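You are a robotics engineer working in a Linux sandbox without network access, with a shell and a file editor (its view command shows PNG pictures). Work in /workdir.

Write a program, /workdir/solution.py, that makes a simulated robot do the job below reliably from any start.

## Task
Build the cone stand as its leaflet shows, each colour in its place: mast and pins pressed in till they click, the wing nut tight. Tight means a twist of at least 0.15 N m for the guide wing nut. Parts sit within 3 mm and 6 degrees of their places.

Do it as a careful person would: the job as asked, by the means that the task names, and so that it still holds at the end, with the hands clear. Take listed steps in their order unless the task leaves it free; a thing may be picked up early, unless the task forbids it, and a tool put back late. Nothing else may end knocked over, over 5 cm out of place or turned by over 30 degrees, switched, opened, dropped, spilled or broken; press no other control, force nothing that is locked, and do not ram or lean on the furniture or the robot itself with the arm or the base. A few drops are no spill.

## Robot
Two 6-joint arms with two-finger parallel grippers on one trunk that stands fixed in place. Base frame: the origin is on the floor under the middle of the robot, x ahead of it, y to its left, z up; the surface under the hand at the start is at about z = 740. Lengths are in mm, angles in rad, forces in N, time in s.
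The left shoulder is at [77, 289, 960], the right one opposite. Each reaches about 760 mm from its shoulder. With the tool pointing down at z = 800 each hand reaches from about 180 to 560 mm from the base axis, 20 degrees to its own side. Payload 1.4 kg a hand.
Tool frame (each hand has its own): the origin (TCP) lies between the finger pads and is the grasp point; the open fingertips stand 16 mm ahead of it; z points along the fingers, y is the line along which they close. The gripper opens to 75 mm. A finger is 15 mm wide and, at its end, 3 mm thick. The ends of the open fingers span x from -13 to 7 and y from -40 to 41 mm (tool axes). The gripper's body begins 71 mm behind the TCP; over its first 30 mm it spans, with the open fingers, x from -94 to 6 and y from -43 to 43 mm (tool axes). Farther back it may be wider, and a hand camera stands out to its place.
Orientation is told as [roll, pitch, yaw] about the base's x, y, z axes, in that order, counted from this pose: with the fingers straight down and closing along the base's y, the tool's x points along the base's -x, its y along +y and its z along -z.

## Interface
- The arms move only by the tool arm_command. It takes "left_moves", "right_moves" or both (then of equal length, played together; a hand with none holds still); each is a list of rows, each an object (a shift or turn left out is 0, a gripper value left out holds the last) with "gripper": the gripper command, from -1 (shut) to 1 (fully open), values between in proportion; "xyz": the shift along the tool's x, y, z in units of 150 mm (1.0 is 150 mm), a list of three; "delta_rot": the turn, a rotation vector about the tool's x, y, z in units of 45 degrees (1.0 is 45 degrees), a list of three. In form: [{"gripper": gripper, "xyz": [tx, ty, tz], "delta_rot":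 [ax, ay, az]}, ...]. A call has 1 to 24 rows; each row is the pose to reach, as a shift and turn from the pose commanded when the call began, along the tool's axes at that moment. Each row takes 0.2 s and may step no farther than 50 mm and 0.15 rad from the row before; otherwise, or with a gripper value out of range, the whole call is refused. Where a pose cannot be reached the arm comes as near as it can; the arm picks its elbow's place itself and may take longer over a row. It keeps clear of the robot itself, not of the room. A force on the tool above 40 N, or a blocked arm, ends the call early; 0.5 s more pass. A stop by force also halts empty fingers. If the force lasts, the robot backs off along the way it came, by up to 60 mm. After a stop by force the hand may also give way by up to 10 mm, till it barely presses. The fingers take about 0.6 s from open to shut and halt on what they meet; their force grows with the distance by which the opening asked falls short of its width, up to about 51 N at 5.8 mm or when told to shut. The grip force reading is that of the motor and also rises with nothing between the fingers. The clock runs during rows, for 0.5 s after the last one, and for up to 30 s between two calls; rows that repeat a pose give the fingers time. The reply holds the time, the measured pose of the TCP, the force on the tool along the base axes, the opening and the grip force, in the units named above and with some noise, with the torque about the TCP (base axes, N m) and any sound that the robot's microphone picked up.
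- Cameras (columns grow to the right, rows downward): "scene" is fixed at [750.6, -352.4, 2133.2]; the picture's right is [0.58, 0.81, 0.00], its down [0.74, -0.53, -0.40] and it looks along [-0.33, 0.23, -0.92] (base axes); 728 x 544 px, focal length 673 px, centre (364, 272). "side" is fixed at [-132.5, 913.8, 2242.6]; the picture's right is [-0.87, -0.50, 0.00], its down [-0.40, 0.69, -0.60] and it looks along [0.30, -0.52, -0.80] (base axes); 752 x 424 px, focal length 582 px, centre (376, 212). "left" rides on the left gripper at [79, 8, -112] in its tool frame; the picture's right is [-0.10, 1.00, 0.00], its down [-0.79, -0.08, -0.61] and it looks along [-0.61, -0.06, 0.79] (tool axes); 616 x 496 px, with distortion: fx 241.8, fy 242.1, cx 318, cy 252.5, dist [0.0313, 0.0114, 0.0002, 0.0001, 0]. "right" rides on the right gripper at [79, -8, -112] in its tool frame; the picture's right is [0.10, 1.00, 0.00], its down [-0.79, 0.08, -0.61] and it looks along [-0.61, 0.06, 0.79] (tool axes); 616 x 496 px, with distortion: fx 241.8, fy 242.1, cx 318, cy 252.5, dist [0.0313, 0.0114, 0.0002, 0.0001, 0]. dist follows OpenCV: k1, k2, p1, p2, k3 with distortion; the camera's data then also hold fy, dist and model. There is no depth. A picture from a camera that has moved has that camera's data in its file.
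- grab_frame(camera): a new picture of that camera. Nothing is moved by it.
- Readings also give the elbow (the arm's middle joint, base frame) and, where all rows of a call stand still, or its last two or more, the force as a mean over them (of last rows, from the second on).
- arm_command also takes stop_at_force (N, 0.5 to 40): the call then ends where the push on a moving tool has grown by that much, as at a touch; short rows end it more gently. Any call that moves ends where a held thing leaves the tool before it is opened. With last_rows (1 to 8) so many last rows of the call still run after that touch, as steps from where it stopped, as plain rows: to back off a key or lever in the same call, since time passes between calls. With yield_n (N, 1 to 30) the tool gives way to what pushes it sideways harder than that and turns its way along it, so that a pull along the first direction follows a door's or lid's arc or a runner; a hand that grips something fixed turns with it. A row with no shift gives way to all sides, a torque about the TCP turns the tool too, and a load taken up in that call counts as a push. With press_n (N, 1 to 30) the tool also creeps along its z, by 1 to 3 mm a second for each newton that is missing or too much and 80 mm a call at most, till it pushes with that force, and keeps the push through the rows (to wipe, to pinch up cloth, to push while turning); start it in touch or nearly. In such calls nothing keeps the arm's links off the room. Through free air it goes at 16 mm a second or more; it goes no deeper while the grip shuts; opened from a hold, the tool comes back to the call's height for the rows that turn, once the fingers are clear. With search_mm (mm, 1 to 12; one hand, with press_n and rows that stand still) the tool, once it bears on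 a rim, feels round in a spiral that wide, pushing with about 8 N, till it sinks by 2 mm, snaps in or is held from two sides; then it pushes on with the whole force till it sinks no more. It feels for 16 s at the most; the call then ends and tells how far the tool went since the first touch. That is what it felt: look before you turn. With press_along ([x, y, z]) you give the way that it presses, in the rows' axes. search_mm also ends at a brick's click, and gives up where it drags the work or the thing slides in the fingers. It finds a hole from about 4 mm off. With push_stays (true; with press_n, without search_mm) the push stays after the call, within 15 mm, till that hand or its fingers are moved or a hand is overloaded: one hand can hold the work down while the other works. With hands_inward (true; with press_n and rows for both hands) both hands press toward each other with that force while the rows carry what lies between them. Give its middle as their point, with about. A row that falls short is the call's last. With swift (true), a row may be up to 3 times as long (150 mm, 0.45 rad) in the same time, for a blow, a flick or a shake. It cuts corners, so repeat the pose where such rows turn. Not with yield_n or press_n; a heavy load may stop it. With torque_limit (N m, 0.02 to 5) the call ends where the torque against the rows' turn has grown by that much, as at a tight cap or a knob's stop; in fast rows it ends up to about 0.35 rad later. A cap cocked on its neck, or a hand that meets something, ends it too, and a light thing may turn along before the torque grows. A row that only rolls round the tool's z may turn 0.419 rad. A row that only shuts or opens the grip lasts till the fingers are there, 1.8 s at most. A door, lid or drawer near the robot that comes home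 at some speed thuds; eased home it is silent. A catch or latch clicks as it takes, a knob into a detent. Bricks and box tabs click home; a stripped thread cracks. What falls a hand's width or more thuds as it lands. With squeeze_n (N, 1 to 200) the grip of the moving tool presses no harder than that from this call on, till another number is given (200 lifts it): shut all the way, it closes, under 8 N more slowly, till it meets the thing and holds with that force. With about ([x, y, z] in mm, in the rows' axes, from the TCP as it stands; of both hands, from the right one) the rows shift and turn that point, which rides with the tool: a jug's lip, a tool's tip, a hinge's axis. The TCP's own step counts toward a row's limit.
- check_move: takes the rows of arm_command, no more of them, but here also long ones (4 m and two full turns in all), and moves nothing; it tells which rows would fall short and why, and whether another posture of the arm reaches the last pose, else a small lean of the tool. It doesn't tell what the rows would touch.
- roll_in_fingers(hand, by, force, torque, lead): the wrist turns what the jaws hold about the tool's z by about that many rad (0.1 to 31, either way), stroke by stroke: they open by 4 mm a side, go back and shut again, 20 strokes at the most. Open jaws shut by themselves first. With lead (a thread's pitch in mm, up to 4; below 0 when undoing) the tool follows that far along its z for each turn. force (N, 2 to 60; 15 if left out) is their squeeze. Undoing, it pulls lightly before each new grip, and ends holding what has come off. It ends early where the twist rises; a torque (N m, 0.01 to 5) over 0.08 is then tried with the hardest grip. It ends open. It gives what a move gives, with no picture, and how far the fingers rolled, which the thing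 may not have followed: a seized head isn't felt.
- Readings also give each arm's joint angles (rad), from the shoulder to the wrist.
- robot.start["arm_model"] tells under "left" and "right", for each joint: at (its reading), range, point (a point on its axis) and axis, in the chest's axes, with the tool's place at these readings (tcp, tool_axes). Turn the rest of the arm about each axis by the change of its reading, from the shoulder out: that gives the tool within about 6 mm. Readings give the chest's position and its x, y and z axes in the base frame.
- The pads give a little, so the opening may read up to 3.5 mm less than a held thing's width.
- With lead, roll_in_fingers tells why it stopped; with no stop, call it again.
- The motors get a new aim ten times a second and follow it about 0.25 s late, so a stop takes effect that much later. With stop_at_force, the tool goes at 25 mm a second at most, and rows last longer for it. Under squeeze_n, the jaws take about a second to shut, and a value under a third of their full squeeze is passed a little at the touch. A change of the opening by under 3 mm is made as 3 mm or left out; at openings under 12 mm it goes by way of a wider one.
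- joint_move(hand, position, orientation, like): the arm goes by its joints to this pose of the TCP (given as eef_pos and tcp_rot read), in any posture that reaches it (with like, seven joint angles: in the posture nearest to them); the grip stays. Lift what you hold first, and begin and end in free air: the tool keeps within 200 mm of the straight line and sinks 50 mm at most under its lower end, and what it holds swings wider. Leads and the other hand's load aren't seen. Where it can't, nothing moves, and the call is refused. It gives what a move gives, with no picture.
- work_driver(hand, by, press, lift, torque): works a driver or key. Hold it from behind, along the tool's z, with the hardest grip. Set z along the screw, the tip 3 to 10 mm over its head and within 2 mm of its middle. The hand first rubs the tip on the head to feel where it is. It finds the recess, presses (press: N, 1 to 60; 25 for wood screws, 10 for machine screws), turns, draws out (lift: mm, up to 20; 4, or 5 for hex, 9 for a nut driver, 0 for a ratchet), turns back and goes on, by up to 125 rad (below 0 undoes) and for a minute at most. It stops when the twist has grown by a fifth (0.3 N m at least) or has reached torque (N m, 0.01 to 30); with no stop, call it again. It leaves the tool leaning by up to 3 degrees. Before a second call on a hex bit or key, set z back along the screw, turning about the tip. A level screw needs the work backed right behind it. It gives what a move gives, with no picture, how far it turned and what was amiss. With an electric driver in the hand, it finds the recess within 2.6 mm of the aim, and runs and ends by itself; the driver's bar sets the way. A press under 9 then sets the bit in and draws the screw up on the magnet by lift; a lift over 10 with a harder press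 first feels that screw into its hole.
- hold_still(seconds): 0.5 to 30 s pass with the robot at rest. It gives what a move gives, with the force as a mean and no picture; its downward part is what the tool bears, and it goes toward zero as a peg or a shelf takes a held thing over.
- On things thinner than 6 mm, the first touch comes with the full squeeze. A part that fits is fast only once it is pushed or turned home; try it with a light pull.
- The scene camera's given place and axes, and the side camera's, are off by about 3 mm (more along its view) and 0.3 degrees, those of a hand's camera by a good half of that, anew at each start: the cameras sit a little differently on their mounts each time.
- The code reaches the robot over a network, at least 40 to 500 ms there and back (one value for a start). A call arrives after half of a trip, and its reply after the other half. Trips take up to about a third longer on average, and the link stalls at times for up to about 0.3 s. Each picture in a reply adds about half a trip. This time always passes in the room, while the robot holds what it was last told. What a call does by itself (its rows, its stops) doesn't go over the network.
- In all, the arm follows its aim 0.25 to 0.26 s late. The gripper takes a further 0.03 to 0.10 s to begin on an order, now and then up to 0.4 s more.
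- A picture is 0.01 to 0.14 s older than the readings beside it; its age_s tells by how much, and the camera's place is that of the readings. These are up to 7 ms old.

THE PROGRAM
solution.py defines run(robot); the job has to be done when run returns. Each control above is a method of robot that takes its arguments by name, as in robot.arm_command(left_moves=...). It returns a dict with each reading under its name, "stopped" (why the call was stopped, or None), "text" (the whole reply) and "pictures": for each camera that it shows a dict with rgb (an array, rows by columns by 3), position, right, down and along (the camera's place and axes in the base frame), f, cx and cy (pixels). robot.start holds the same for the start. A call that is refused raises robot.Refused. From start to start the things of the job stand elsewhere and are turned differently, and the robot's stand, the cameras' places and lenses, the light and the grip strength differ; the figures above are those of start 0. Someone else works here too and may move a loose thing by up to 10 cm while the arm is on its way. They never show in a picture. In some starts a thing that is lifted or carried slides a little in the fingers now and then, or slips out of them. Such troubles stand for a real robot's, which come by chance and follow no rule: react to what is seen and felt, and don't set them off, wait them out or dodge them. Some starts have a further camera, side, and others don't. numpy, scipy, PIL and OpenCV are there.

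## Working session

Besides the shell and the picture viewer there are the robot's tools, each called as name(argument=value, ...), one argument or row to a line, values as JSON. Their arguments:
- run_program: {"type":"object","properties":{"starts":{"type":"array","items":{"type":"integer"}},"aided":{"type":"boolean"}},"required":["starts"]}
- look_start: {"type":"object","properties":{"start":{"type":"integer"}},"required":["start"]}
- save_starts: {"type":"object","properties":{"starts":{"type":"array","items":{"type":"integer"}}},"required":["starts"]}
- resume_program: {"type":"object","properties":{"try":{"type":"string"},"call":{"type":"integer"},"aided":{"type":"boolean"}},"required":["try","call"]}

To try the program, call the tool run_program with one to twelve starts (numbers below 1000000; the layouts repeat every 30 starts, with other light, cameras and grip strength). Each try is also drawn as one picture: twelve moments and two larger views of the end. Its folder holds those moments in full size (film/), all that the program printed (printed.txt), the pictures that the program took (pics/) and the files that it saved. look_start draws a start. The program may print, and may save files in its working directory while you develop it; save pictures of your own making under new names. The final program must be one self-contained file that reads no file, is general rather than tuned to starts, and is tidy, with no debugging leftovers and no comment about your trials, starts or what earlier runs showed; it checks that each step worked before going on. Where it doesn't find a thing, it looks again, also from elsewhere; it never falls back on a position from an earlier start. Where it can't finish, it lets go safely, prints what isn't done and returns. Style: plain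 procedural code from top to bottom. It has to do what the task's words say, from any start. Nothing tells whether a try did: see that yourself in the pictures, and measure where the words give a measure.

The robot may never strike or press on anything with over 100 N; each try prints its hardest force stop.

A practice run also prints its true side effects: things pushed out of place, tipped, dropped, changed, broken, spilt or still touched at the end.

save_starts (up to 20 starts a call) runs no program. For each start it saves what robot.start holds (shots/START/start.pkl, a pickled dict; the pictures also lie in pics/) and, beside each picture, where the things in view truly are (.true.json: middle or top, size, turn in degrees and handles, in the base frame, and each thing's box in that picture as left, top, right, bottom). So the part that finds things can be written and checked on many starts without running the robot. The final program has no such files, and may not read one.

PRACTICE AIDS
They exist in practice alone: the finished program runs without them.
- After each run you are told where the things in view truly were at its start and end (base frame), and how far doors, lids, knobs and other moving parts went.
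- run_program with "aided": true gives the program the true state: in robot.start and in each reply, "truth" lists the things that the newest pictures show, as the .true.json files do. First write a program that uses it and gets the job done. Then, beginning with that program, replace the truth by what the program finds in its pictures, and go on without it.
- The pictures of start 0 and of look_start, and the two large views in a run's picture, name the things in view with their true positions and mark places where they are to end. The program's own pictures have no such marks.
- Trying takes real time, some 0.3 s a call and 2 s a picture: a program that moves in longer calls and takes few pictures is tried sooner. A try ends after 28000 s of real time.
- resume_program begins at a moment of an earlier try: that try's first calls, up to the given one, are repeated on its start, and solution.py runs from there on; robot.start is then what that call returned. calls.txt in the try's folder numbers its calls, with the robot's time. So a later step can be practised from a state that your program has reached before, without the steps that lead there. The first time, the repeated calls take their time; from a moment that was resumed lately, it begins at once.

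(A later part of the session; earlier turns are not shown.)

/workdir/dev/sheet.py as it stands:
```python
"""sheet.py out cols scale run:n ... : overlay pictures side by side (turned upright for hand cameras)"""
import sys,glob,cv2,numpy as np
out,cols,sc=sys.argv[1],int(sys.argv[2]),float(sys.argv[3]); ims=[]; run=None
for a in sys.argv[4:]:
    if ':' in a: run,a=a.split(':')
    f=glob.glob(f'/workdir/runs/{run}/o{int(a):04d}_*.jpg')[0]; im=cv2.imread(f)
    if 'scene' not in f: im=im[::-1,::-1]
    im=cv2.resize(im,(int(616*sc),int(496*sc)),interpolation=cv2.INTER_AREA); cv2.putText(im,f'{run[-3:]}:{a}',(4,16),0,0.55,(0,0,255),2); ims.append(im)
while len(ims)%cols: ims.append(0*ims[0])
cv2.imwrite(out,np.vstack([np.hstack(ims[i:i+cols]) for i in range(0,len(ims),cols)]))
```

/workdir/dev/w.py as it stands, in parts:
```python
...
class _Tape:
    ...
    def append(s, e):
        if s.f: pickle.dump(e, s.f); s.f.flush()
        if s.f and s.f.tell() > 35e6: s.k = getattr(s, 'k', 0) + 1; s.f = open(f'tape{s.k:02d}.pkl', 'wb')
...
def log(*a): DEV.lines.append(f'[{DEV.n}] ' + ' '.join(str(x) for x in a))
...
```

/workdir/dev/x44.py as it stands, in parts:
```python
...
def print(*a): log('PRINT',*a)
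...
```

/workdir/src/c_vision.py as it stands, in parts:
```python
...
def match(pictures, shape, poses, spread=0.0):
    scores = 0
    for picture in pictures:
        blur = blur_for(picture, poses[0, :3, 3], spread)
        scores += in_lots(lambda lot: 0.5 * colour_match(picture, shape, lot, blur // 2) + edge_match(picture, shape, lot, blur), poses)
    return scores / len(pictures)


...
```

View /tmp/s.png

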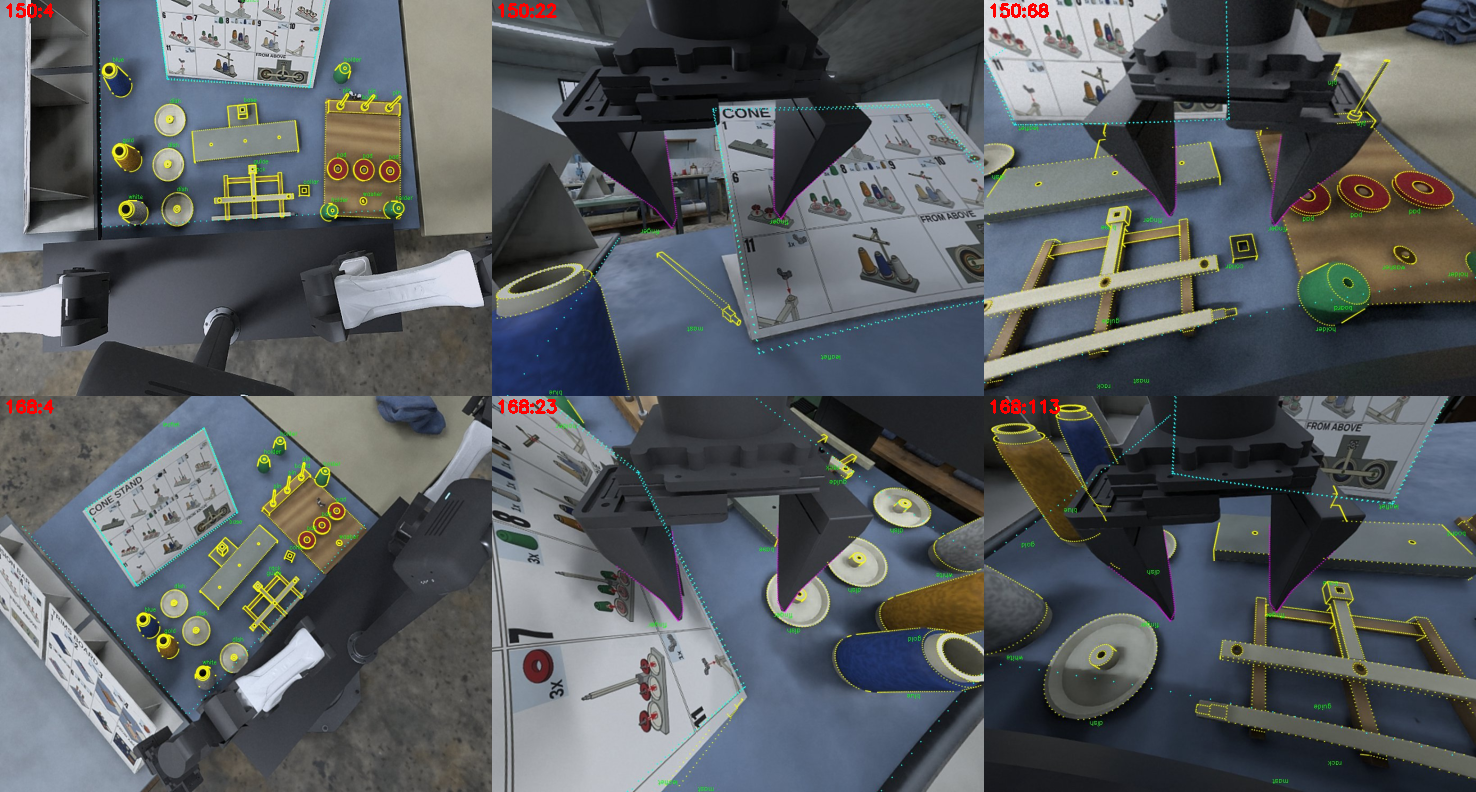

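```bash
cd /workdir && n=$(grep -n "TROUBLE the pad has left" runs/049_start150/log.txt | cut -d: -f1); sed -n "$((n-14)),$((n+12))p" runs/049_start150/log.txt | grep -v "  off " | cut -c1-210; grep -n "squeezes" src/*.py | cut -c1-200; grep -l "pad has left" runs/04*/log.txt runs/039*/log.txt; grep -h "the held thing left" runs/049*/log.txt | cut -c1-150
```

```text
[355] moved [ 0.  -0.1 -0. ] [-0.  0.  0.] [0.29 0.26 0.26 0.37 0.34 1.93]
[356]     r 3  t 699.0 [289.4, -470.8, 771.8] F [-2.8, 2.0, 0.9] M [0.0, 0.0, -0.02] w 67.0 0.1
[357]     r 2  t 700.2 [293.4, -472.0, 770.7] F [-1.7, 2.2, 1.9] M [0.0, 0.04, 0.01] w 67.0 0.1
[357] off [1.  0.7 0.4] [ 0.   0.1 -0.1]
[358]     r 1  t 701.4 [294.1, -472.5, 770.7] F [-1.5, 1.6, 1.1] M [0.02, 0.07, -0.03] w 56.9 0.0
[359]     r 1 {'squeeze_n': 30} t 703.0 [294.1, -472.7, 770.9] F [0.0, 0.2, -0.5] M [0.03, 0.06, 0.0] w 51.1 2.7 stopped in row 1 (right hand): the held thing left the tool; the commanded pose is now the measur
[360]     r 4  t 704.6 [292.9, -470.8, 784.6] F [-1.2, 0.9, -3.3] M [0.01, -0.04, 0.02] w 50.8 0.0
[361]   load 0.86 [ 6.  0. 10.] [0. 0. 0.]
[361]   home pad 0.98 gain 0.06 [ 0.81  0.11 -1.68 -0.57  0.43 -0.88]
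[361]   fit right pad:0.78/116
[361] in hand [8.1 0.1 5.9] [-0.2  1.3  0.1] [0.96 0.18 0.68 0.57 1.05 0.93]
[362]     r 4  t 706.9 [292.7, -470.7, 795.2] F [-0.1, -0.1, -3.0] M [-0.06, -0.03, -0.01] w 50.8 0.1
[362] TROUBLE the pad has left the fingers 
[362] CHECKPOINT trouble cpu 58 wall 929 MB 211
[363]   fit scene 
[363] HUNT pad
[364]     l 11  t 710.6 [98.4, 549.4, 1136.4] F [1.9, -0.6, -0.3] M [-0.07, 0.06, -0.02] w 25.6 0.2
[365]     r 14  t 714.2 [102.9, -567.5, 1141.2] F [2.2, 0.9, -2.7] M [-0.06, -0.01, -0.05] w 50.8 0.1
[366]   fit scene 
[367]     r 13  t 718.7 [286.6, -536.1, 805.2] F [-3.4, 1.8, 2.3] M [0.03, -0.06, 0.09] w 50.8 0.1
[368]   fit right 
[368]   fit right pad:0.89/111
[369]     r 10  t 722.5 [319.5, -503.0, 827.6] F [2.3, -1.1, -1.2] M [0.11, 0.05, -0.01] w 50.8 0.0
[370]   fit right boar:0.90/109 hold:0.75/34 pad:0.90/22
[370]   home pad 1.12 gain 0.11 [-0.09  0.42  0.26 -1.76  0.31 -1.43]
src/c_vision.py:162:        arm.squeezes = arm.squeezes[-1], reply[hand + '_finger_force']
src/c_vision.py:183:                     load=None, grip_point=np.zeros(3), squeezes=(0, 0))
src/d_motion.py:169:    if arm.load and (arm.opening < 0.4 * arm.width or arm.load.kind == 'pad' and max(arm.squeezes) < 0.4):
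runs/044_start11/log.txt
runs/044_start23/log.txt
runs/044_start26/log.txt
runs/044_start28/log.txt
runs/044_start9/log.txt
runs/049_start150/log.txt
runs/049_start162/log.txt
[359]     r 1 {'squeeze_n': 30} t 703.0 [294.1, -472.7, 770.9] F [0.0, 0.2, -0.5] M [0.03, 0.06, 0.0] w 51.1 2.7 stopped in row 1 (right hand): the he
[380]     r 1 {'squeeze_n': 30} t 739.0 [310.9, -331.9, 770.8] F [-1.4, 0.0, -1.4] M [0.02, -0.05, 0.05] w 50.8 0.3 stopped in row 1 (right hand): the
[408]     r 1 {'squeeze_n': 30} t 785.2 [301.8, -393.3, 769.5] F [0.0, 1.4, 1.9] M [0.0, 0.01, 0.0] w 49.0 2.9 stopped in row 1 (right hand): the held
[439]     r 1 {'squeeze_n': 30} t 833.5 [295.8, -469.3, 772.9] F [-0.9, 0.2, -0.4] M [-0.03, -0.05, 0.01] w 49.0 5.4 stopped in row 1 (right hand): th
[969]     r 20 {'torque_limit': 0.18} t 1878.3 [475.4, -72.2, 1005.6] F [0.8, -0.7, 0.0] M [0.0, 0.0, 0.03] w 12.6 51.0 stopped in row 7 (right hand):
[969]    stroke w 12.6 twist 0.03 at 9 of -30 True stopped in row 7 (right hand): the held thing left the tool; the commanded pose is now the measured
[330]     r 1 {'squeeze_n': 30} t 567.3 [411.9, -403.2, 755.7] F [-1.1, 0.6, 0.0] M [0.05, 0.03, 0.04] w 51.0 1.6 stopped in row 1 (right hand): the h
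[331]     r 4  t 568.4 [411.6, -403.6, 755.5] F [-0.4, 0.3, -0.4] M [-0.03, 0.01, -0.02] w 50.2 0.0 stopped in row 1 (right hand): the held thing left
[362]     r 1 {'squeeze_n': 30} t 612.1 [411.0, -264.4, 756.3] F [-1.9, 0.5, 1.6] M [0.03, 0.01, -0.02] w 50.2 2.6 stopped in row 1 (right hand): the 
[391]     r 1 {'squeeze_n': 30} t 654.5 [411.6, -328.9, 763.4] F [-2.9, -1.0, 1.2] M [0.01, 0.0, 0.0] w 50.5 0.1 stopped in row 1 (right hand): the he
[362]     r 1 {'squeeze_n': 30} t 619.7 [408.6, -458.9, 771.8] F [-0.8, 0.1, 2.5] M [0.01, 0.03, 0.02] w 50.4 2.8 stopped in row 1 (right hand): the h
[756]     r 20 {'torque_limit': 0.18} t 1272.3 [572.9, -108.3, 1002.0] F [-2.8, -0.8, -0.6] M [-0.09, -0.05, 0.0] w 16.9 9.3 stopped in row 9 (right h
[756]    stroke w 16.9 twist -0.00 at 24 of -25 False stopped in row 9 (right hand): the held thing left the tool; the commanded pose is now the measu
[763]     r 20 {'torque_limit': 0.18} t 1290.2 [577.8, -103.7, 1002.8] F [-1.7, -0.4, -1.0] M [0.07, -0.11, 0.08] w 16.9 0.0 stopped in row 12 (right 
[763]    stroke w 16.9 twist 0.08 at 6 of -25 False stopped in row 12 (right hand): the held thing left the tool; the commanded pose is now the measur
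[427]     r 1 {'squeeze_n': 30} t 840.0 [366.9, -389.3, 766.0] F [-0.2, -0.8, 0.2] M [0.01, 0.04, 0.01] w 50.2 4.2 stopped in row 1 (right hand): the 
[458]     r 4  t 884.9 [371.8, -314.8, 783.4] F [0.4, 0.1, -0.8] M [-0.02, 0.01, 0.01] w 50.5 2.5 stopped in row 4 (right hand): the held thing left t
[896]     r 20 {'torque_limit': 0.18} t 1608.8 [533.2, -44.8, 998.1] F [-0.1, 0.0, 1.0] M [0.01, 0.01, 0.04] w 13.1 14.1 stopped in row 13 (right hand
[896]    stroke w 13.1 twist 0.04 at 14 of -15 False stopped in row 13 (right hand): the held thing left the tool; the commanded pose is now the measu
[544]     l 1 {'squeeze_n': 30} t 925.0 [365.8, -200.3, 760.1] F [0.0, 0.2, 0.4] M [0.04, 0.05, -0.01] w 50.2 2.6 stopped in row 1 (left hand): the he
[574]     l 1 {'squeeze_n': 30} t 973.3 [366.0, -273.7, 763.4] F [0.3, -0.9, -0.2] M [-0.02, -0.01, 0.05] w 50.2 2.6 stopped in row 1 (left hand): the
[606]     r 1 {'squeeze_n': 30} t 1025.3 [356.1, -368.4, 769.7] F [0.1, -0.8, 0.6] M [-0.01, 0.0, 0.0] w 49.0 3.0 stopped in row 1 (right hand): the h
[1071]     l 20 {'torque_limit': 0.18} t 1908.3 [538.9, 28.5, 991.8] F [-0.9, 0.4, 0.3] M [0.02, 0.01, 0.01] w 13.0 12.3 stopped in row 6 (left hand):
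[1071]    stroke w 13.0 twist 0.01 at -15 of -75 False stopped in row 6 (left hand): the held thing left the tool; the commanded pose is now the measu
[1171]     l 20 {'torque_limit': 0.18} t 2179.4 [540.9, 23.5, 993.3] F [1.3, -0.5, -0.9] M [-0.03, 0.03, -0.03] w 2.9 57.4 stopped in row 17 (left han
[1171]    stroke w 2.9 twist -0.02 at -54 of -75 True stopped in row 17 (left hand): the held thing left the tool; the commanded pose is now the measu
[513]     r 1 {'squeeze_n': 30} t 814.1 [448.2, -463.9, 766.5] F [0.8, 0.8, -1.5] M [0.0, -0.02, 0.03] w 50.2 2.0 stopped in row 1 (right hand): the h
[558]     r 1 {'squeeze_n': 30} t 906.6 [445.2, -473.9, 763.2] F [0.6, -0.1, -0.9] M [-0.03, 0.05, -0.02] w 49.2 2.6 stopped in row 1 (right hand): th
[1137]     r 20 {'torque_limit': 0.18} t 2144.0 [620.4, -107.2, 1003.3] F [1.3, 0.0, 0.6] M [-0.02, -0.08, 0.04] w 13.2 9.2 stopped in row 20 (right h
[1137]    stroke w 13.2 twist 0.04 at -25 of -25 False stopped in row 20 (right hand): the held thing left the tool; the commanded pose is now the mea
[1180]     r 20 {'torque_limit': 0.18} t 2250.6 [623.0, -111.1, 1001.4] F [-0.5, -0.4, -0.4] M [-0.01, 0.08, 0.0] w 13.0 7.8 stopped in row 6 (right h
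[1180]    stroke w 13.0 twist 0.00 at 38 of -25 False stopped in row 6 (right hand): the held thing left the tool; the commanded pose is now the measu
[1197]     r 20 {'torque_limit': 0.18} t 2300.4 [618.9, -108.8, 1001.2] F [1.2, -0.3, -0.2] M [0.0, -0.01, 0.02] w 13.2 9.2 stopped in row 15 (right h
[1197]    stroke w 13.2 twist 0.02 at -5 of -25 False stopped in row 15 (right hand): the held thing left the tool; the commanded pose is now the meas
[391]     l 1 {'squeeze_n': 30} t 572.4 [397.3, -272.4, 785.3] F [0.8, -1.9, 1.3] M [0.02, 0.01, -0.04] w 50.2 1.9 stopped in row 1 (left hand): the h
[470]     r 1 {'squeeze_n': 30} t 679.2 [402.1, -336.0, 783.2] F [-1.3, -0.4, 0.4] M [-0.02, 0.1, -0.02] w 50.5 1.6 stopped in row 1 (right hand): the
[872]     r 19 {'torque_limit': 0.18} t 1329.1 [569.8, -35.8, 1024.4] F [-2.3, -1.3, 1.0] M [-0.03, -0.06, -0.04] w 13.2 12.0 stopped in row 6 (right 
[872]    stroke w 13.2 twist -0.04 at 41 of -20 False stopped in row 6 (right hand): the held thing left the tool; the commanded pose is now the measu
[362]     r 1 {'squeeze_n': 30} t 560.2 [311.0, -382.4, 767.1] F [-2.1, 0.3, 2.0] M [0.04, 0.05, 0.04] w 50.2 2.7 stopped in row 1 (right hand): the h
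[1124]     r 20 {'torque_limit': 0.18} t 1616.9 [479.0, -104.5, 998.9] F [0.0, 0.1, 1.0] M [-0.02, 0.04, -0.03] w 16.6 0.1 stopped in row 15 (right ha
[1124]    stroke w 16.6 twist -0.03 at -12 of -30 False stopped in row 15 (right hand): the held thing left the tool; the commanded pose is now the me
[374]     l 1 {'squeeze_n': 30} t 737.1 [365.6, -156.9, 772.2] F [1.0, -0.5, 0.0] M [-0.01, -0.02, 0.0] w 50.3 3.5 stopped in row 1 (left hand): the h
[406]     l 1 {'squeeze_n': 30} t 789.9 [363.6, -225.3, 767.0] F [-0.5, 0.1, 0.3] M [0.0, 0.02, -0.01] w 49.8 2.4 stopped in row 1 (left hand): the he
[439]     l 1 {'squeeze_n': 30} t 843.5 [363.6, -298.4, 769.3] F [-0.2, -0.5, 0.6] M [0.01, 0.0, 0.03] w 51.4 3.3 stopped in row 1 (left hand): the he
[900]     l 19 {'torque_limit': 0.18} t 1749.1 [529.6, 65.4, 993.2] F [-0.1, -0.2, -0.8] M [0.04, 0.06, 0.02] w 13.2 10.5 stopped in row 12 (left hand
[900]    stroke w 13.2 twist 0.02 at -39 of -70 False stopped in row 12 (left hand): the held thing left the tool; the commanded pose is now the measu
[1064]     l 17 {'torque_limit': 0.18} t 2123.7 [534.8, 59.7, 999.3] F [1.3, -0.6, -1.0] M [-0.12, 0.19, -0.03] w 2.7 57.8 stopped in row 7 (left hand
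[1064]    stroke w 2.7 twist -0.02 at -52 of -70 True stopped in row 7 (left hand): the held thing left the tool; the commanded pose is now the measur
[400]     l 1 {'squeeze_n': 30} t 612.4 [414.8, -208.9, 768.5] F [0.3, 0.7, -0.4] M [0.0, 0.0, 0.0] w 50.0 4.3 stopped in row 1 (left hand): the held 
[518]     r 1 {'squeeze_n': 30} t 768.0 [406.7, -354.9, 769.0] F [-0.1, 0.6, 0.1] M [0.02, 0.03, -0.01] w 50.8 3.7 stopped in row 1 (right hand): the 
[533]     r 4  t 788.1 [500.5, -113.0, 795.7] F [-0.6, -0.6, 2.1] M [0.03, -0.1, 0.04] w 50.6 3.5 stopped in row 4 (right hand): the held thing left t
[541]     r 4  t 796.1 [498.1, -114.3, 791.6] F [1.7, 1.3, 0.5] M [0.02, -0.08, 0.06] w 50.6 3.6 stopped in row 4 (right hand): the held thing left th
[1008]     r 17  t 1574.3 [368.8, -359.3, 872.7] F [-3.5, 0.0, 0.2] M [0.01, -0.01, -0.03] w 1.6 0.1 heard: thud stopped in row 9 (right hand): the he
[1102]     r 20 {'torque_limit': 0.18} t 1811.2 [579.9, -16.3, 1002.5] F [-0.8, -0.7, -0.3] M [0.0, 0.01, 0.02] w 13.2 8.2 stopped in row 8 (right han
[1102]    stroke w 13.2 twist 0.02 at 40 of -15 False stopped in row 8 (right hand): the held thing left the tool; the commanded pose is now the measu
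[1136]     r 20 {'torque_limit': 0.18} t 1919.7 [575.2, -12.3, 996.7] F [-1.0, 0.8, 0.6] M [0.04, -0.05, 0.03] w 19.6 7.9 stopped in row 20 (right han
[1136]    stroke w 19.6 twist 0.03 at -14 of -15 False stopped in row 20 (right hand): the held thing left the tool; the commanded pose is now the mea
[1179]     r 20 {'torque_limit': 0.18} t 2037.4 [583.6, -12.5, 1006.4] F [-0.6, -0.3, 0.7] M [0.03, 0.07, 0.05] w 2.8 53.1 stopped in row 8 (right han
[1179]    stroke w 2.8 twist 0.05 at 61 of -15 True stopped in row 8 (right hand): the held thing left the tool; the commanded pose is now the measure
[485]     l 1 {'squeeze_n': 30} t 843.5 [300.9, -159.0, 771.9] F [-0.7, -0.1, 0.0] M [-0.02, -0.01, -0.01] w 49.2 3.7 stopped in row 1 (left hand): th
[515]     l 1 {'squeeze_n': 30} t 882.9 [296.0, -230.0, 769.5] F [-0.7, -1.8, -0.6] M [0.03, -0.01, 0.04] w 49.0 3.2 stopped in row 1 (left hand): the
[543]     l 1 {'squeeze_n': 30} t 919.7 [291.7, -301.4, 773.0] F [0.6, -0.5, -0.5] M [0.01, -0.01, 0.0] w 50.4 2.3 stopped in row 1 (left hand): the h
[922]     r 4  t 1475.8 [462.1, 60.9, 1006.6] F [4.1, 10.3, 5.3] M [-0.06, -0.01, -0.05] w 2.8 49.8 stopped in row 4 (right hand): the held thing left
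[386]     r 1 {'squeeze_n': 30} t 585.8 [357.1, -346.3, 765.5] F [0.0, 0.8, -0.6] M [-0.01, -0.01, -0.01] w 50.2 2.9 stopped in row 1 (right hand): th
[812]     r 20 {'torque_limit': 0.18} t 1303.7 [525.9, -58.8, 1006.4] F [-0.5, -0.4, 0.1] M [0.05, -0.01, 0.01] w 13.0 14.3 stopped in row 12 (right h
[812]    stroke w 13.0 twist 0.01 at 2 of -30 False stopped in row 12 (right hand): the held thing left the tool; the commanded pose is now the measur
```

```bash
cd /workdir && sed -n '/STEP collar/,/STEP pin/p' runs/049_start159/log.txt | grep "PLAN\|TROUBLE\|sink\|rel \|STOP\|CONFIRM" | cut -c1-70 | paste - - | cut -c1-150 | head -50;  sed -n '/STEP guide/,/STEP washer/p' runs/049_start165/log.txt | grep "PLAN\|TROUBLE\|sink\|rel \|STOP\|CONFIRM" | cut -c1-70 | paste - - - | cut -c1-190 | head -40
```

```text
[57] PLAN collar ('left', 9, '0.9', '[ 309.3 -164.9  766.4] [-179.9   	[61] TROUBLE the collar has moved 
[62] PLAN collar ('left', 9, '1.4', '[ 309.7 -171.6  766.8] [178.5  46	[75] rel [-3.78  0.9  62.93] [1.39 0.32 0.51 0.53 0.8  1.27]
[78] rel [ 0.4  -2.43 53.07] [1.3  0.29 0.47 0.49 0.78 1.21]	[83]    sink [-0.95 -0.13 45.52]
[85]    sink [ 0.03 -0.74 45.54]	[90] rel [-12.96  -1.46  40.02] [0.51 0.47 0.59 1.12 1.76 1.46]
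[95]    sink [-4.09 -0.12 35.09]	[97]    sink [-4.23  1.42 25.21]
[99]    sink [-3.15  0.59 20.49]	[101]    sink [-1.96  0.25 19.2 ]
[105]    sink [-2.73  0.95 22.64]	[107]    sink [-1.85  1.69 22.57]
[112]    sink [-1.73 -1.73 23.36]	[117] rel [-0.5  -0.96 26.01] [0.61 0.35 0.41 0.5  1.19 1.31]
[123]    sink [-2.27  2.19 23.23]	[125]    sink [-0.6   2.43 23.11]
[133]    sink [-3.12 -0.97 22.91]	[135]    sink [-1.82  0.59 22.44]
[143]    sink [-2.43  1.89 23.53]	[145]    sink [-0.32  0.83 23.68]
[153]    sink [-0.95  0.74 23.23]	[155]    sink [ 0.09  0.56 23.05]
[160] rel [-4.58 -0.65 27.  ] [0.57 0.44 0.56 1.   1.86 1.42]	[166]    sink [-3.97 -0.35 22.68]
[168]    sink [-3.94 -1.21 22.31]	[176]    sink [-3.73 -1.82 22.35]
[178]    sink [-2.15 -0.7  22.04]	[186]    sink [-3.91  2.06 22.61]
[188]    sink [-1.73  2.41 22.75]	[195]    sink [-4.01 -1.31 22.82]
[197]    sink [-2.74 -2.28 22.54]	[205]    sink [-3.89  2.34 22.85]
[207]    sink [-0.91  2.7  22.98]	[210] rel [-1.8  -0.08 32.95] [1.8  0.35 0.5  0.39 1.87 1.34]
[216]    sink [-5.33 -2.57 23.45]	[218]    sink [-2.53 -2.23 22.5 ]
[226]    sink [-3.54  2.35 22.65]	[228]    sink [-0.9   1.86 22.89]
[236]    sink [-3.44  0.69 22.82]	[238]    sink [-1.45  0.26 22.77]
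[246]    sink [-3.77  2.01 23.  ]	[248]    sink [-0.72  1.3  23.02]
[256]    sink [-1.42  1.81 22.99]	[258]    sink [-0.06  3.4  22.88]
[259] TROUBLE the collar does not go into its place 	[275] PLAN collar ('left', 13, '1.4', '[311.3 125.5 761.4] [-179.1  -2
[288] rel [-2.15  6.58 61.21] [1.11 0.28 0.36 0.57 1.03 0.91]	[290] rel [-1.77 -3.22 53.  ] [1.07 0.25 0.37 0.52 1.06 0.92]
[294]    sink [-1.6   0.72 42.73]	[295]    sink [-1.53  0.77 39.66]
[296]    sink [-2.62  1.68 25.72]	[297]    sink [-2.05  0.22 10.23]
[298]    sink [-1.93  0.37  1.05]	[299]    sink [-2.02 -0.27 -3.42]
[302] rel [ -2.16   0.62 151.62]	[304]    sink [-1.14  0.43 43.99]
[305]    sink [-1.    0.41 39.98]	[306]    sink [-0.89  0.21 27.91]
[307]    sink [-1.12  0.01 14.45]	[308]    sink [-0.76 -0.68  6.68]
[309]    sink [-1.04 -0.67 -0.27]	[311]    sink [-1.92  0.06 -2.  ]
[315] CONFIRM collar 0.90/52 0.85 [ 0.2  0.3 -1.3] [0.1 0.2 0.5] [0.68	
[669] PLAN guide ('left', 23, '2.1', '[ 312.7 -110.4  768.6] [180.  -1	[680] STOP [305. 231. 740.] [ 0.  0. 90.]	[691] PLAN guide ('right', 13, '1.2', '[305.8 227.4 757.8] [180.   35.
[705] rel [ 1.12 -0.7  39.34] [0.45 0.27 0.47 0.16 0.24 0.27]	[707] rel [-0.73  0.09 29.44] [0.42 0.24 0.44 0.15 0.24 0.26]	[711]    sink [-5.54 -1.24 20.44]
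[713]    sink [-0.23  0.92 19.8 ]	[718] rel [-22.68   1.44  26.73] [0.44 0.42 0.39 0.21 0.33 0.29]	[722]    sink [ 1.59  0.42 22.42]
[724]    sink [ 1.6   0.6  22.11]	[731]    sink [-2.1  -0.36 21.79]	[737]    sink [ 1.17 -1.44 21.49]
[739]    sink [ 1.62 -0.9  21.33]	[744] rel [-25.96  -2.84  26.86] [0.44 0.61 0.39 0.27 0.34 0.33]	[748]    sink [-1.13  1.17 22.  ]
[750]    sink [-1.37  1.59 21.34]	[757]    sink [-0.18 -0.49 19.35]	[759]    sink [ 1.3   0.34 18.94]
[764]    sink [-2.8   1.4  19.26]	[769]    sink [ 1.03 -0.14 20.7 ]	[771]    sink [ 1.64  0.07 19.04]
[776] rel [-21.75  -0.62  27.22] [0.48 0.47 0.38 0.22 0.34 0.29]	[782]    sink [-2.88  0.26 21.16]	[784]    sink [-1.58  1.04 21.48]
[792]    sink [-2.29 -3.46 19.16]	[797]    sink [-0.8   2.8  19.93]	[799]    sink [ 2.72  3.94 19.14]
[806]    sink [-2.46 -1.43 18.82]	[813]    sink [-4.07  0.95 19.24]	[815]    sink [ 0.03  2.89 18.67]
[820] rel [-25.51   1.19  25.34] [0.43 0.4  0.38 0.21 0.33 0.28]	[824]    sink [-1.75 -3.79 21.44]	[826]    sink [ 0.37 -3.05 21.64]
[834]    sink [-0.15  2.41 19.13]	[840]    sink [ 0.18 -2.53 19.58]	[842]    sink [ 0.84 -2.29 18.83]
[847]    sink [ 0.64  1.41 20.9 ]	[849]    sink [ 0.71  2.24 19.07]	[856]    sink [ 2.37  0.21 19.36]
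[857]    sink [ 3.02  0.51 15.81]	[858]    sink [3.45 1.19 8.21]	[859]    sink [3.82 0.97 0.81]
[861]    sink [ 3.58  1.   -1.36]	[862] TROUBLE the guide does not go into its place 	[865] rel [ 0.24 -0.44 34.62] [0.52 0.3  0.44 0.15 0.24 0.24]
[868] rel [-0.29  0.56 31.96] [0.51 0.27 0.43 0.14 0.24 0.24]	[872]    sink [-5.86 -1.82 19.68]	[874]    sink [-0.86  0.22 19.13]
[879] rel [-23.69   0.1   25.97] [0.47 0.5  0.4  0.25 0.35 0.32]	[885]    sink [-1.88  0.53 21.23]	[887]    sink [ 0.43  1.64 21.12]
[892]    sink [-2.05 -1.76 19.86]	[894]    sink [-0.63 -0.49 18.84]	[900]    sink [-1.83 -1.5  19.51]
[902]    sink [ 0.62 -0.31 19.14]	[907] rel [-24.56  -0.37  26.41] [0.47 0.51 0.38 0.26 0.33 0.33]	[909]    sink [-0.42  1.24 22.4 ]
[911]    sink [-0.27  1.41 21.52]	[916]    sink [-1.59 -1.51 21.36]	[918]    sink [ 0.74 -0.76 20.2 ]
[922]    sink [-0.54  1.86 20.88]	[924]    sink [ 0.58  1.84 20.28]	[931]    sink [-1.66  0.29 19.92]
[933]    sink [-0.52  0.6  19.28]	[938] rel [ 0.18  0.05 22.67] [0.42 0.37 0.32 0.23 0.28 0.29]	[941]    sink [-4.48 -0.78 20.55]
[943]    sink [-3.96 -0.89 19.99]	[948]    sink [-1.42 -2.56 22.19]	[950]    sink [-1.61 -3.03 19.62]
[952]    sink [-0.15 -2.47 19.88]	[958]    sink [-2.81  2.45 21.19]	[960]    sink [-2.43  3.19 19.55]
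[967]    sink [-4.17 -1.55 19.09]	[969]    sink [-2.21 -1.18 19.28]	[976]    sink [-5.44  0.12 19.26]
[978]    sink [-3.24  1.24 19.05]	[983] rel [-6.9   1.92 24.33] [0.46 0.31 0.42 0.22 0.39 0.29]	[986]    sink [ 1.35 -2.3  21.65]
[988]    sink [ 2.51 -1.36 21.72]	[995]    sink [-0.43  2.15 20.02]	[1003]    sink [ 3.04 -1.44 14.33]
[1009]    sink [-2.8  -0.73 14.63]	[1010]    sink [1.44 1.11 7.87]	[1011]    sink [1.84 1.02 1.57]
[1012]    sink [ 1.88  1.25 -1.92]	[1017] CONFIRM guide 0.76/365 0.45 [0.1 0.4 0.6] [ 0.1 -4.9 -1.3] [0.4	
```

```bash
cd /workdir && sed -n '/^\[700\]/,/^\[725\]/p' runs/049_start165/log.txt | cut -c1-165; python3 dev/sheet.py /tmp/s.png 3 0.8 049_start165:707 049_start165:715 049_start165:718
```

```text
[700]     r 1 {'squeeze_n': 200} t 1050.1 [307.6, 230.0, 762.7] F [0.4, 0.0, 1.5] M [-0.02, 0.04, 0.02] w 18.9 55.1
[701]     r 7  t 1052.1 [308.3, 226.9, 783.8] F [0.3, -0.3, -3.1] M [0.08, 0.02, 0.0] w 18.9 55.1
[702]   fit right guid:0.78/257
[702] in hand [-1.  -0.1  0.6] [-0.  -0.9  0.1] [0.4  0.21 0.32 0.19 0.28 0.23]
[703]     r 12  t 1055.7 [428.8, 51.7, 1006.0] F [5.8, 5.1, 0.9] M [0.08, -0.06, 0.08] w 18.9 55.0
[704]     r 11  t 1058.5 [475.5, -108.4, 1023.8] F [-0.9, 0.5, 1.1] M [-0.07, 0.02, -0.07] w 18.9 55.1
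[705]   fit right guid:0.76/266
[705] in hand [-1.4  0.   1.3] [ 0.3 -1.3  0.3] [0.36 0.17 0.28 0.15 0.24 0.19]
[705] rel [ 1.12 -0.7  39.34] [0.45 0.27 0.47 0.16 0.24 0.27]
[705]       off [ 1.77 -0.59  9.34]
[706]     r 3  t 1060.0 [473.2, -107.0, 1013.9] F [-1.2, -0.4, -0.5] M [-0.01, -0.06, -0.03] w 18.9 54.9
[706]       off [-0.64 -0.09 -0.45]
[707]   fit right guid:0.76/268
[707] in hand [-1.6  0.1  1.7] [ 0.5 -1.4  0.3] [0.35 0.15 0.28 0.14 0.24 0.18]
[707] rel [-0.73  0.09 29.44] [0.42 0.24 0.44 0.15 0.24 0.26]
[707]       off [-0.13  0.07  3.44]
[708]     r 2  t 1061.3 [472.6, -107.9, 1008.1] F [-0.5, -0.1, -1.8] M [0.01, -0.04, -0.06] w 18.9 54.9
[708]       off [-0.94 -0.52 -2.77]
[709]     r 2  t 1062.3 [473.0, -107.9, 1010.2] F [0.7, 0.4, -1.1] M [-0.04, -0.01, 0.02] w 18.9 54.7
[709]       off [-0.5  -0.38 -0.7 ]
[709] CHECKPOINT above guide cpu 76 wall 1629 MB 209
[710]     r 3  t 1063.5 [473.6, -106.8, 1009.1] F [3.3, 2.3, 1.8] M [-0.03, 0.04, -0.03] w 18.9 55.2
[711]     r 4  t 1064.9 [468.5, -108.2, 1005.3] F [-0.7, -0.2, 0.4] M [-0.02, -0.04, 0.01] w 18.9 54.8
[711]    sink [-5.54 -1.24 20.44]
[712]     r 3  t 1066.2 [473.8, -107.2, 1005.1] F [3.3, 2.5, 2.5] M [0.03, 0.06, 0.01] w 18.9 54.8
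[713]     r 4  t 1067.6 [473.5, -106.0, 1004.6] F [2.3, 1.6, 2.8] M [-0.01, -0.06, 0.01] w 18.9 55.4
[713]    sink [-0.23  0.92 19.8 ]
[714]     r 3  t 1068.8 [473.3, -106.3, 1008.3] F [-3.7, -2.4, -3.7] M [0.01, -0.1, 0.02] w 18.9 54.6
[715]   fit right guid:0.76/270
[715] in hand [-1.7  0.1  2. ] [ 0.6 -1.5  0.3] [0.34 0.15 0.27 0.13 0.24 0.17]
[716]   fit right guid:0.76/271
[716] in hand [-1.9  0.1  2.3] [ 0.7 -1.6  0.3] [0.33 0.14 0.27 0.13 0.23 0.16]
[717]     l 17  t 1073.4 [459.2, -3.9, 1028.0] F [-0.9, 1.4, -1.0] M [0.04, 0.12, 0.0] w 27.9 0.1
[718]   load 0.63 [ 18.  -0. -16.] [0. 0. 0.]
[718]   home guide 0.81 gain 0.08 [ 0.42 -0.09 -0.49 -0.12 -0.71  0.11]
[718]   fit left guid:0.62/187
[718] in hand [ 15.7   0.2 -13.5] [ 0.6 -1.9  0.3] [0.4  0.18 0.48 0.18 0.34 0.23]
[718] rel [-22.68   1.44  26.73] [0.44 0.42 0.39 0.21 0.33 0.29]
[718]       off [-22.13  -0.03  -0.05]
[719]     r 6  t 1075.7 [494.4, -106.9, 1009.3] F [-5.7, -1.9, -3.5] M [0.02, -0.09, -0.04] w 18.9 55.4
[719]       off [-0.91 -0.39  1.07]
[720]     r 2  t 1076.8 [495.2, -105.7, 1008.7] F [-5.6, -2.1, -2.6] M [0.0, -0.1, -0.05] w 18.9 54.6
[720]       off [-0.15  0.73  0.54]
[721]     r 2  t 1077.8 [495.8, -106.7, 1008.4] F [-1.5, 0.0, 0.0] M [0.01, 0.0, 0.03] w 18.9 55.1
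[721]       off [ 0.37 -0.07  0.22]
[722]     r 3  t 1079.0 [497.0, -104.8, 1004.3] F [5.3, 2.0, 3.3] M [0.01, 0.04, -0.04] w 18.9 55.0
[722]    sink [ 1.59  0.42 22.42]
[723]     r 3  t 1080.2 [497.3, -104.8, 1004.3] F [4.5, 2.1, 3.1] M [-0.04, 0.07, 0.01] w 18.9 54.7
[724]     r 4  t 1081.6 [496.8, -104.4, 1003.8] F [-1.7, -0.4, 0.5] M [0.0, -0.01, 0.03] w 18.9 54.8
[724]    sink [ 1.6   0.6  22.11]
[725]     r 3  t 1082.8 [496.4, -105.4, 1007.7] F [-4.9, -1.9, -4.1] M [0.03, -0.1, -0.02] w 18.9 55.0
```

View /tmp/s.png

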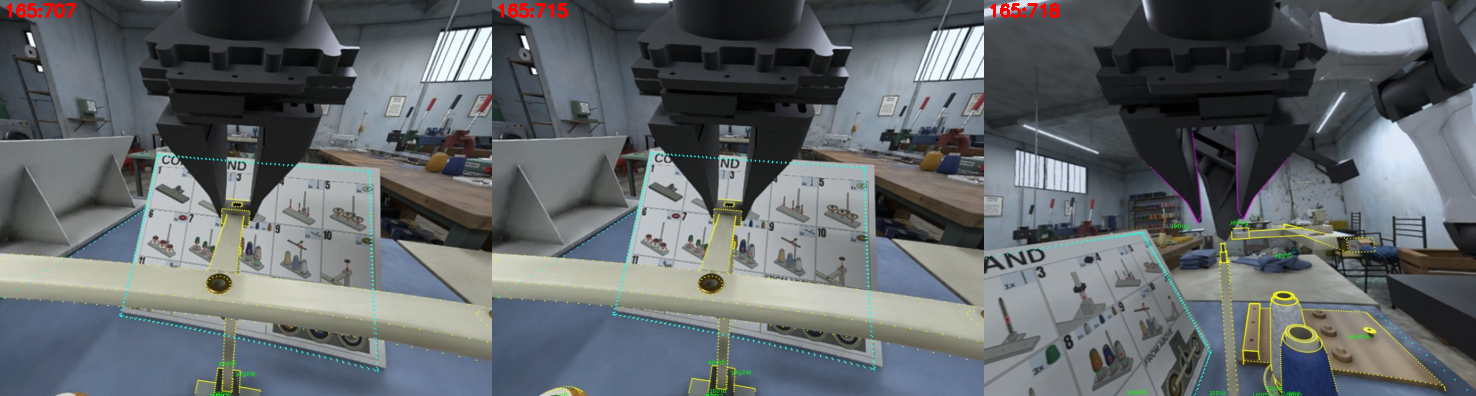

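```bash
cd /workdir && cat > /tmp/a2.py <<'EOF'
import re,glob,numpy as np
for f in sorted(glob.glob('/workdir/runs/04[4-9]_*/log.txt')):
    L=open(f).read().split('\n'); ev=[]; cam=None; holder=None; kind=None; jump=None;q=None
    for l in L:
        m=re.match(r"\[(\d+)\] PLAN (\w+) \('(\w+)'",l)
        if m: holder=m.group(3); kind=m.group(2); ev.append(None)
        m=re.match(r"\[(\d+)\]   fit (left|right)(.*)",l)
        if m:
            cam=m.group(2); q=re.findall((kind or 'xx')[:4]+r':(\S+)',m.group(3))[:1]
        if '  load ' in l: jump=l
        m=re.match(r"\[(\d+)\] in hand \[(.*?)\] \[(.*?)\]",l)
        if m: ev.append((int(m.group(1)),cam==holder,kind,np.array((m.group(2)+' '+m.group(3)).split(),float),q)); jump=None
    for a,b,c in zip(ev,ev[1:],ev[2:]+[None]):
        if a and b and not b[1] and (np.linalg.norm((a[3]-b[3])[:3])>2.5 or abs(a[3]-b[3])[4]>5):
            print(f.split('/')[-2],b[0],b[2],a[4],a[3][[0,2,4]],b[4],b[3][[0,2,4]],c and (c[4],c[3][[0,2,4]]))
EOF
python3 /tmp/a2.py | cut -c1-170
```

```text
044_start11 439 None [] [-0.5 -0.6 -0.1] [] [5.7 3.9 0. ] ([], array([5.5, 4.2, 0.1]))
044_start11 465 None [] [5.1 4.7 0. ] [] [ 3.2 -0.8  0.9] ([], array([2.9, 2.3, 0.7]))
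044_start11 497 None [] [ 3.2 -0.8  0.9] [] [2.9 2.3 0.7] ([], array([2.9, 2.5, 0.5]))
044_start11 527 None [] [2.8 2.7 0.5] [] [-0.4  4.3  3.2] ([], array([ 4.9, 22.7, 19.5]))
044_start11 533 None [] [-0.4  4.3  3.2] [] [ 4.9 22.7 19.5] ([], array([13.5, 25. , 26.4]))
044_start11 536 None [] [ 4.9 22.7 19.5] [] [13.5 25.  26.4] ([], array([15.9, 26.5, 43.3]))
044_start11 545 None [] [13.5 25.  26.4] [] [15.9 26.5 43.3] ([], array([19. , 34.2, 40.2]))
044_start11 559 None [] [15.9 26.5 43.3] [] [19.  34.2 40.2] ([], array([17.1, 35.8, 45.5]))
044_start11 561 None [] [19.  34.2 40.2] [] [17.1 35.8 45.5] ([], array([-0.1,  0.5, -0. ]))
044_start11 589 None [] [17.1 35.8 45.5] [] [-0.1  0.5 -0. ] ([], array([-0.8, -0.1, -0.2]))
044_start11 671 None [] [-2.   1.6 -0.4] [] [-0.4 -0.6 -0.6] ([], array([ 0.4, -0.8, -0.7]))
044_start11 995 None [] [ 1.5 -0.6  0.1] [] [ 4.4  2.6 -0.6] ([], array([ 4.3,  2.6, -0.5]))
044_start23 47 None [] [ 0.4 -0.7  1.2] [] [ 2.6  0.2 -7.4] ([], array([-1.5,  1.6, -0.3]))
044_start23 70 None [] [ 2.6  0.2 -7.4] [] [-1.5  1.6 -0.3] ([], array([-1.4,  1.8, -0.2]))
044_start23 102 None [] [-1.6  1.9  0. ] [] [-1.1 -1.7  0.1] ([], array([-0.6,  0.2,  0.3]))
044_start23 199 None [] [0.8 0.2 0. ] [] [-2.3 -1.4 -0.2] ([], array([-2.2, -1.5, -0.2]))
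044_start23 292 None [] [-0.1 -0.6  0. ] [] [ 2.4 -1.1  0.3] ([], array([ 2.4, -1.1,  0.3]))
044_start23 383 None [] [ 2.4 -0.8  0.7] [] [-2.1 -1.3 -0.1] ([], array([-1.1,  0.1, -0.2]))
044_start23 448 None [] [-1.3  0.2 -0.2] [] [ 0.2 -2.5  0.5] ([], array([ 0.2, -2.4,  0.7]))
044_start26 62 None [] [-1.5  0.3 -0.1] [] [ 0.8 -1.  -0.3] ([], array([-0.8, -1.8,  0.2]))
044_start26 208 None [] [ 1.5 -1.6  0.2] [] [-2.7  0.5 -0.7] ([], array([-0.5, -1.4,  0.2]))
044_start26 254 None [] [-2.7  0.5 -0.7] [] [-0.5 -1.4  0.2] ([], array([-0.5, -1.5,  0.2]))
044_start26 316 None [] [ 1.8 -1.   0.6] [] [-2.   0.  -0.3] ([], array([-2.1,  0.2, -0.3]))
044_start26 451 None [] [ 0.7 -0.2 -0.1] [] [0.4 3.3 0.2] ([], array([0.3, 3.1, 0.5]))
044_start28 42 None [] [ -2.5  -1.  -10. ] [] [-4.7  7.2 -9.5] ([], array([-3.7,  2.7, -0.3]))
044_start28 62 None [] [-4.7  7.2 -9.5] [] [-3.7  2.7 -0.3] ([], array([-3.6,  2.8, -0.3]))
044_start28 87 None [] [-3.3  3.3 -0.9] [] [-0.9 -0.8 -0.2] ([], array([-0.8, -0.6,  0.2]))
044_start28 338 None [] [ 0.7  0.4 -0.1] [] [-2.4 -1.5  0.3] ([], array([-2.4, -1.5,  0.3]))
044_start28 371 None [] [-2.4 -1.4  0.3] [] [ 0.1 -0.3 -0.3] ([], array([ 0.1, -0.6, -0.2]))
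044_start28 523 None [] [-1.5  0.5  0.2] [] [ 0.4 -5.6  8.4] ([], array([-0.8, -1.3, -0.2]))
044_start28 542 None [] [ 0.4 -5.6  8.4] [] [-0.8 -1.3 -0.2] ([], array([-1.4, -0.2, -0.6]))
044_start28 652 None [] [ 0.3  1.4 -0.1] [] [ 0.5 -1.7 -0.3] ([], array([ 0.8,  1.9, -0.9]))
044_start28 655 None [] [ 0.5 -1.7 -0.3] [] [ 0.8  1.9 -0.9] ([], array([ 0.5,  2.3, -0.8]))
044_start28 667 None [] [ 0.5  2.3 -0.8] [] [-2.2  2.   0.1] ([], array([ 0.8, -0.2,  0.2]))
044_start28 694 None [] [-2.2  2.   0.1] [] [ 0.8 -0.2  0.2] ([], array([-0.5, -0.1,  0. ]))
044_start28 740 None [] [-0.5 -0.1  0. ] [] [ 4.4 20.5  7.6] ([], array([ 4.8, 19.8,  7.7]))
044_start28 792 None [] [ 4.8 19.8  7.7] [] [-1.1  1.5  0.7] ([], array([-0.3, -0.2,  0.5]))
044_start28 875 None [] [-0.5 -0.2  0.7] [] [-0.4 -0.8 -5.8] ([], array([-0.4, -1. , -5.7]))
044_start3 71 None [] [-1.5 -0.7  0. ] [] [0.8 5.6 0.1] ([], array([ 0.8,  5.6, -0. ]))
044_start3 98 None [] [ 0.6  5.8 -0.2] [] [ 0.2 -1.4  0.4] ([], array([-0.2, -1.3, -0.2]))
044_start3 407 None [] [-0.1 -0.8  1.3] [] [-6.4  2.3 12.2] ([], array([-6.3,  1.9, 12.7]))
044_start3 449 None [] [-6.2  1.7 13. ] [] [-1.8 -5.1 -4.8] ([], array([-5.5, -1.4, 11.2]))
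044_start3 478 None [] [-1.8 -5.1 -4.8] [] [-5.5 -1.4 11.2] ([], array([-0.3, -0.1, -0.2]))
044_start3 498 None [] [-5.5 -1.4 11.2] [] [-0.3 -0.1 -0.2] ([], array([-1.4,  0.7, -0.2]))
044_start3 640 None [] [-1.4  0.7 -0.2] [] [1.6 2.2 6.5] ([], array([1. , 2. , 7.2]))
044_start3 661 None [] [ 1.7  0.9 10.1] [] [ 3.6 -0.8 11.5] ([], array([ 2.9, -0.7, 19.5]))
044_start3 674 None [] [ 3.6 -0.8 11.5] [] [ 2.9 -0.7 19.5] ([], array([ 3.1, -0.1, 18.3]))
044_start9 63 None [] [-0.3  3.3  1. ] [] [-2.7  5.2 -1.4] ([], array([-2.5,  5.4, -1.2]))
044_start9 90 None [] [-2.6  5.7 -1.2] [] [-0.4  1.1  0.3] ([], array([17.8, 27.8, -8.1]))
044_start9 95 None [] [-0.4  1.1  0.3] [] [17.8 27.8 -8.1] ([], array([-0.8, -0.8, -0.3]))
044_start9 120 None [] [17.8 27.8 -8.1] [] [-0.8 -0.8 -0.3] ([], array([-1.1, -0.9,  0.2]))
044_start9 236 None [] [-1.9 -0.3 -0.6] [] [ 1.5  0.7 -0.1] ([], array([ 1.5,  0.7, -0.2]))
044_start9 281 None [] [ 1.4  0.9 -0.2] [] [-1.1  0.9 -0.7] ([], array([ 0.7, -0.8,  0.3]))
044_start9 436 None [] [-0.2 -0.8 -0.2] [] [3.  0.6 0.4] ([], array([2.9, 0.8, 0.4]))
044_start9 472 None [] [2.9 0.8 0.4] [] [-1.2 -2.1 -0.6] ([], array([ 0.9, -1.3,  0.3]))
044_start9 737 None [] [-1.2 -3.2  0.6] [] [ 0.4  0.6 -0. ] ([], array([ 0.4,  0.6, -0. ]))
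044_start9 925 None [] [-1.3  0.9 -0.3] [] [3.7 1.3 0.3] ([], array([3.7, 1.3, 0.3]))
045_start119 90 None [] [-2.4 -0.9 -0.2] [] [-4.7  1.2  0.4] ([], array([-4.7,  1.2,  0.4]))
049_start159 90 collar ['0.72/61'] [ 0.  -3.9  9.4] ['0.63/51'] [11.7 -4.3  6.3] (['0.67/82'], array([ 8. , -5.1,  8. ]))
049_start159 160 collar ['0.72/52'] [ 7.2 -4.2  8.9] ['0.55/46'] [ 8.8 -6.2 16.7] (['0.78/52'], array([ 8.4, -5.5, 16.7]))
049_start165 718 guide ['0.76/271'] [-1.9  2.3 -1.6] ['0.62/187'] [ 15.7 -13.5  -1.9] (['0.63/291'], array([-3.3,  0.6, -3.6]))
049_start165 744 guide ['0.67/272'] [-3.3  1.  -3.6] ['0.66/189'] [ 17.  -13.7  -0.6] (['0.65/310'], array([-2.1,  2.9, -1.2]))
049_start165 776 guide ['0.72/266'] [-2.1  2.9 -1.3] ['0.63/183'] [ 13.6 -11.6  -1. ] (['0.72/273'], array([-2.2,  3. , -1.2]))
049_start165 820 guide ['0.72/267'] [-2.2  2.9 -1.2] ['0.61/190'] [ 15.6 -13.3  -0.8] (['0.70/272'], array([-2.1,  2.9, -1.1]))
049_start165 879 guide ['0.75/266'] [-2.2  3.  -1.1] ['0.63/179'] [ 14.4 -11.4   0.9] (['0.73/272'], array([-2. ,  2.8, -1. ]))
049_start165 907 guide ['0.72/266'] [-2.1  2.9 -1.1] ['0.67/187'] [ 17.1 -14.2  -0.2] (['0.44/233'], array([13.3, -9.9,  2.8]))
049_start165 983 guide ['0.46/242'] [12.8 -8.4  2.9] ['0.60/181'] [ 14.3 -12.2   2.5] (['0.48/242'], array([10.8, -7.9, -0. ]))
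049_start166 801 washer [] [-0.4 -0.9 -0. ] [] [ 3.3 -0.6 -1.9] ([], array([ 3.6, -0.8, -3.5]))
049_start167 448 pad ['0.79/100'] [-5.7  4.2 -7.6] ['0.72/29'] [-1.1 -1.9 -7.5] None
049_start168 833 guide ['0.74/276'] [-1.9  1.9 -2. ] ['0.77/185'] [ 0.1 -0.4  0.3] None
```

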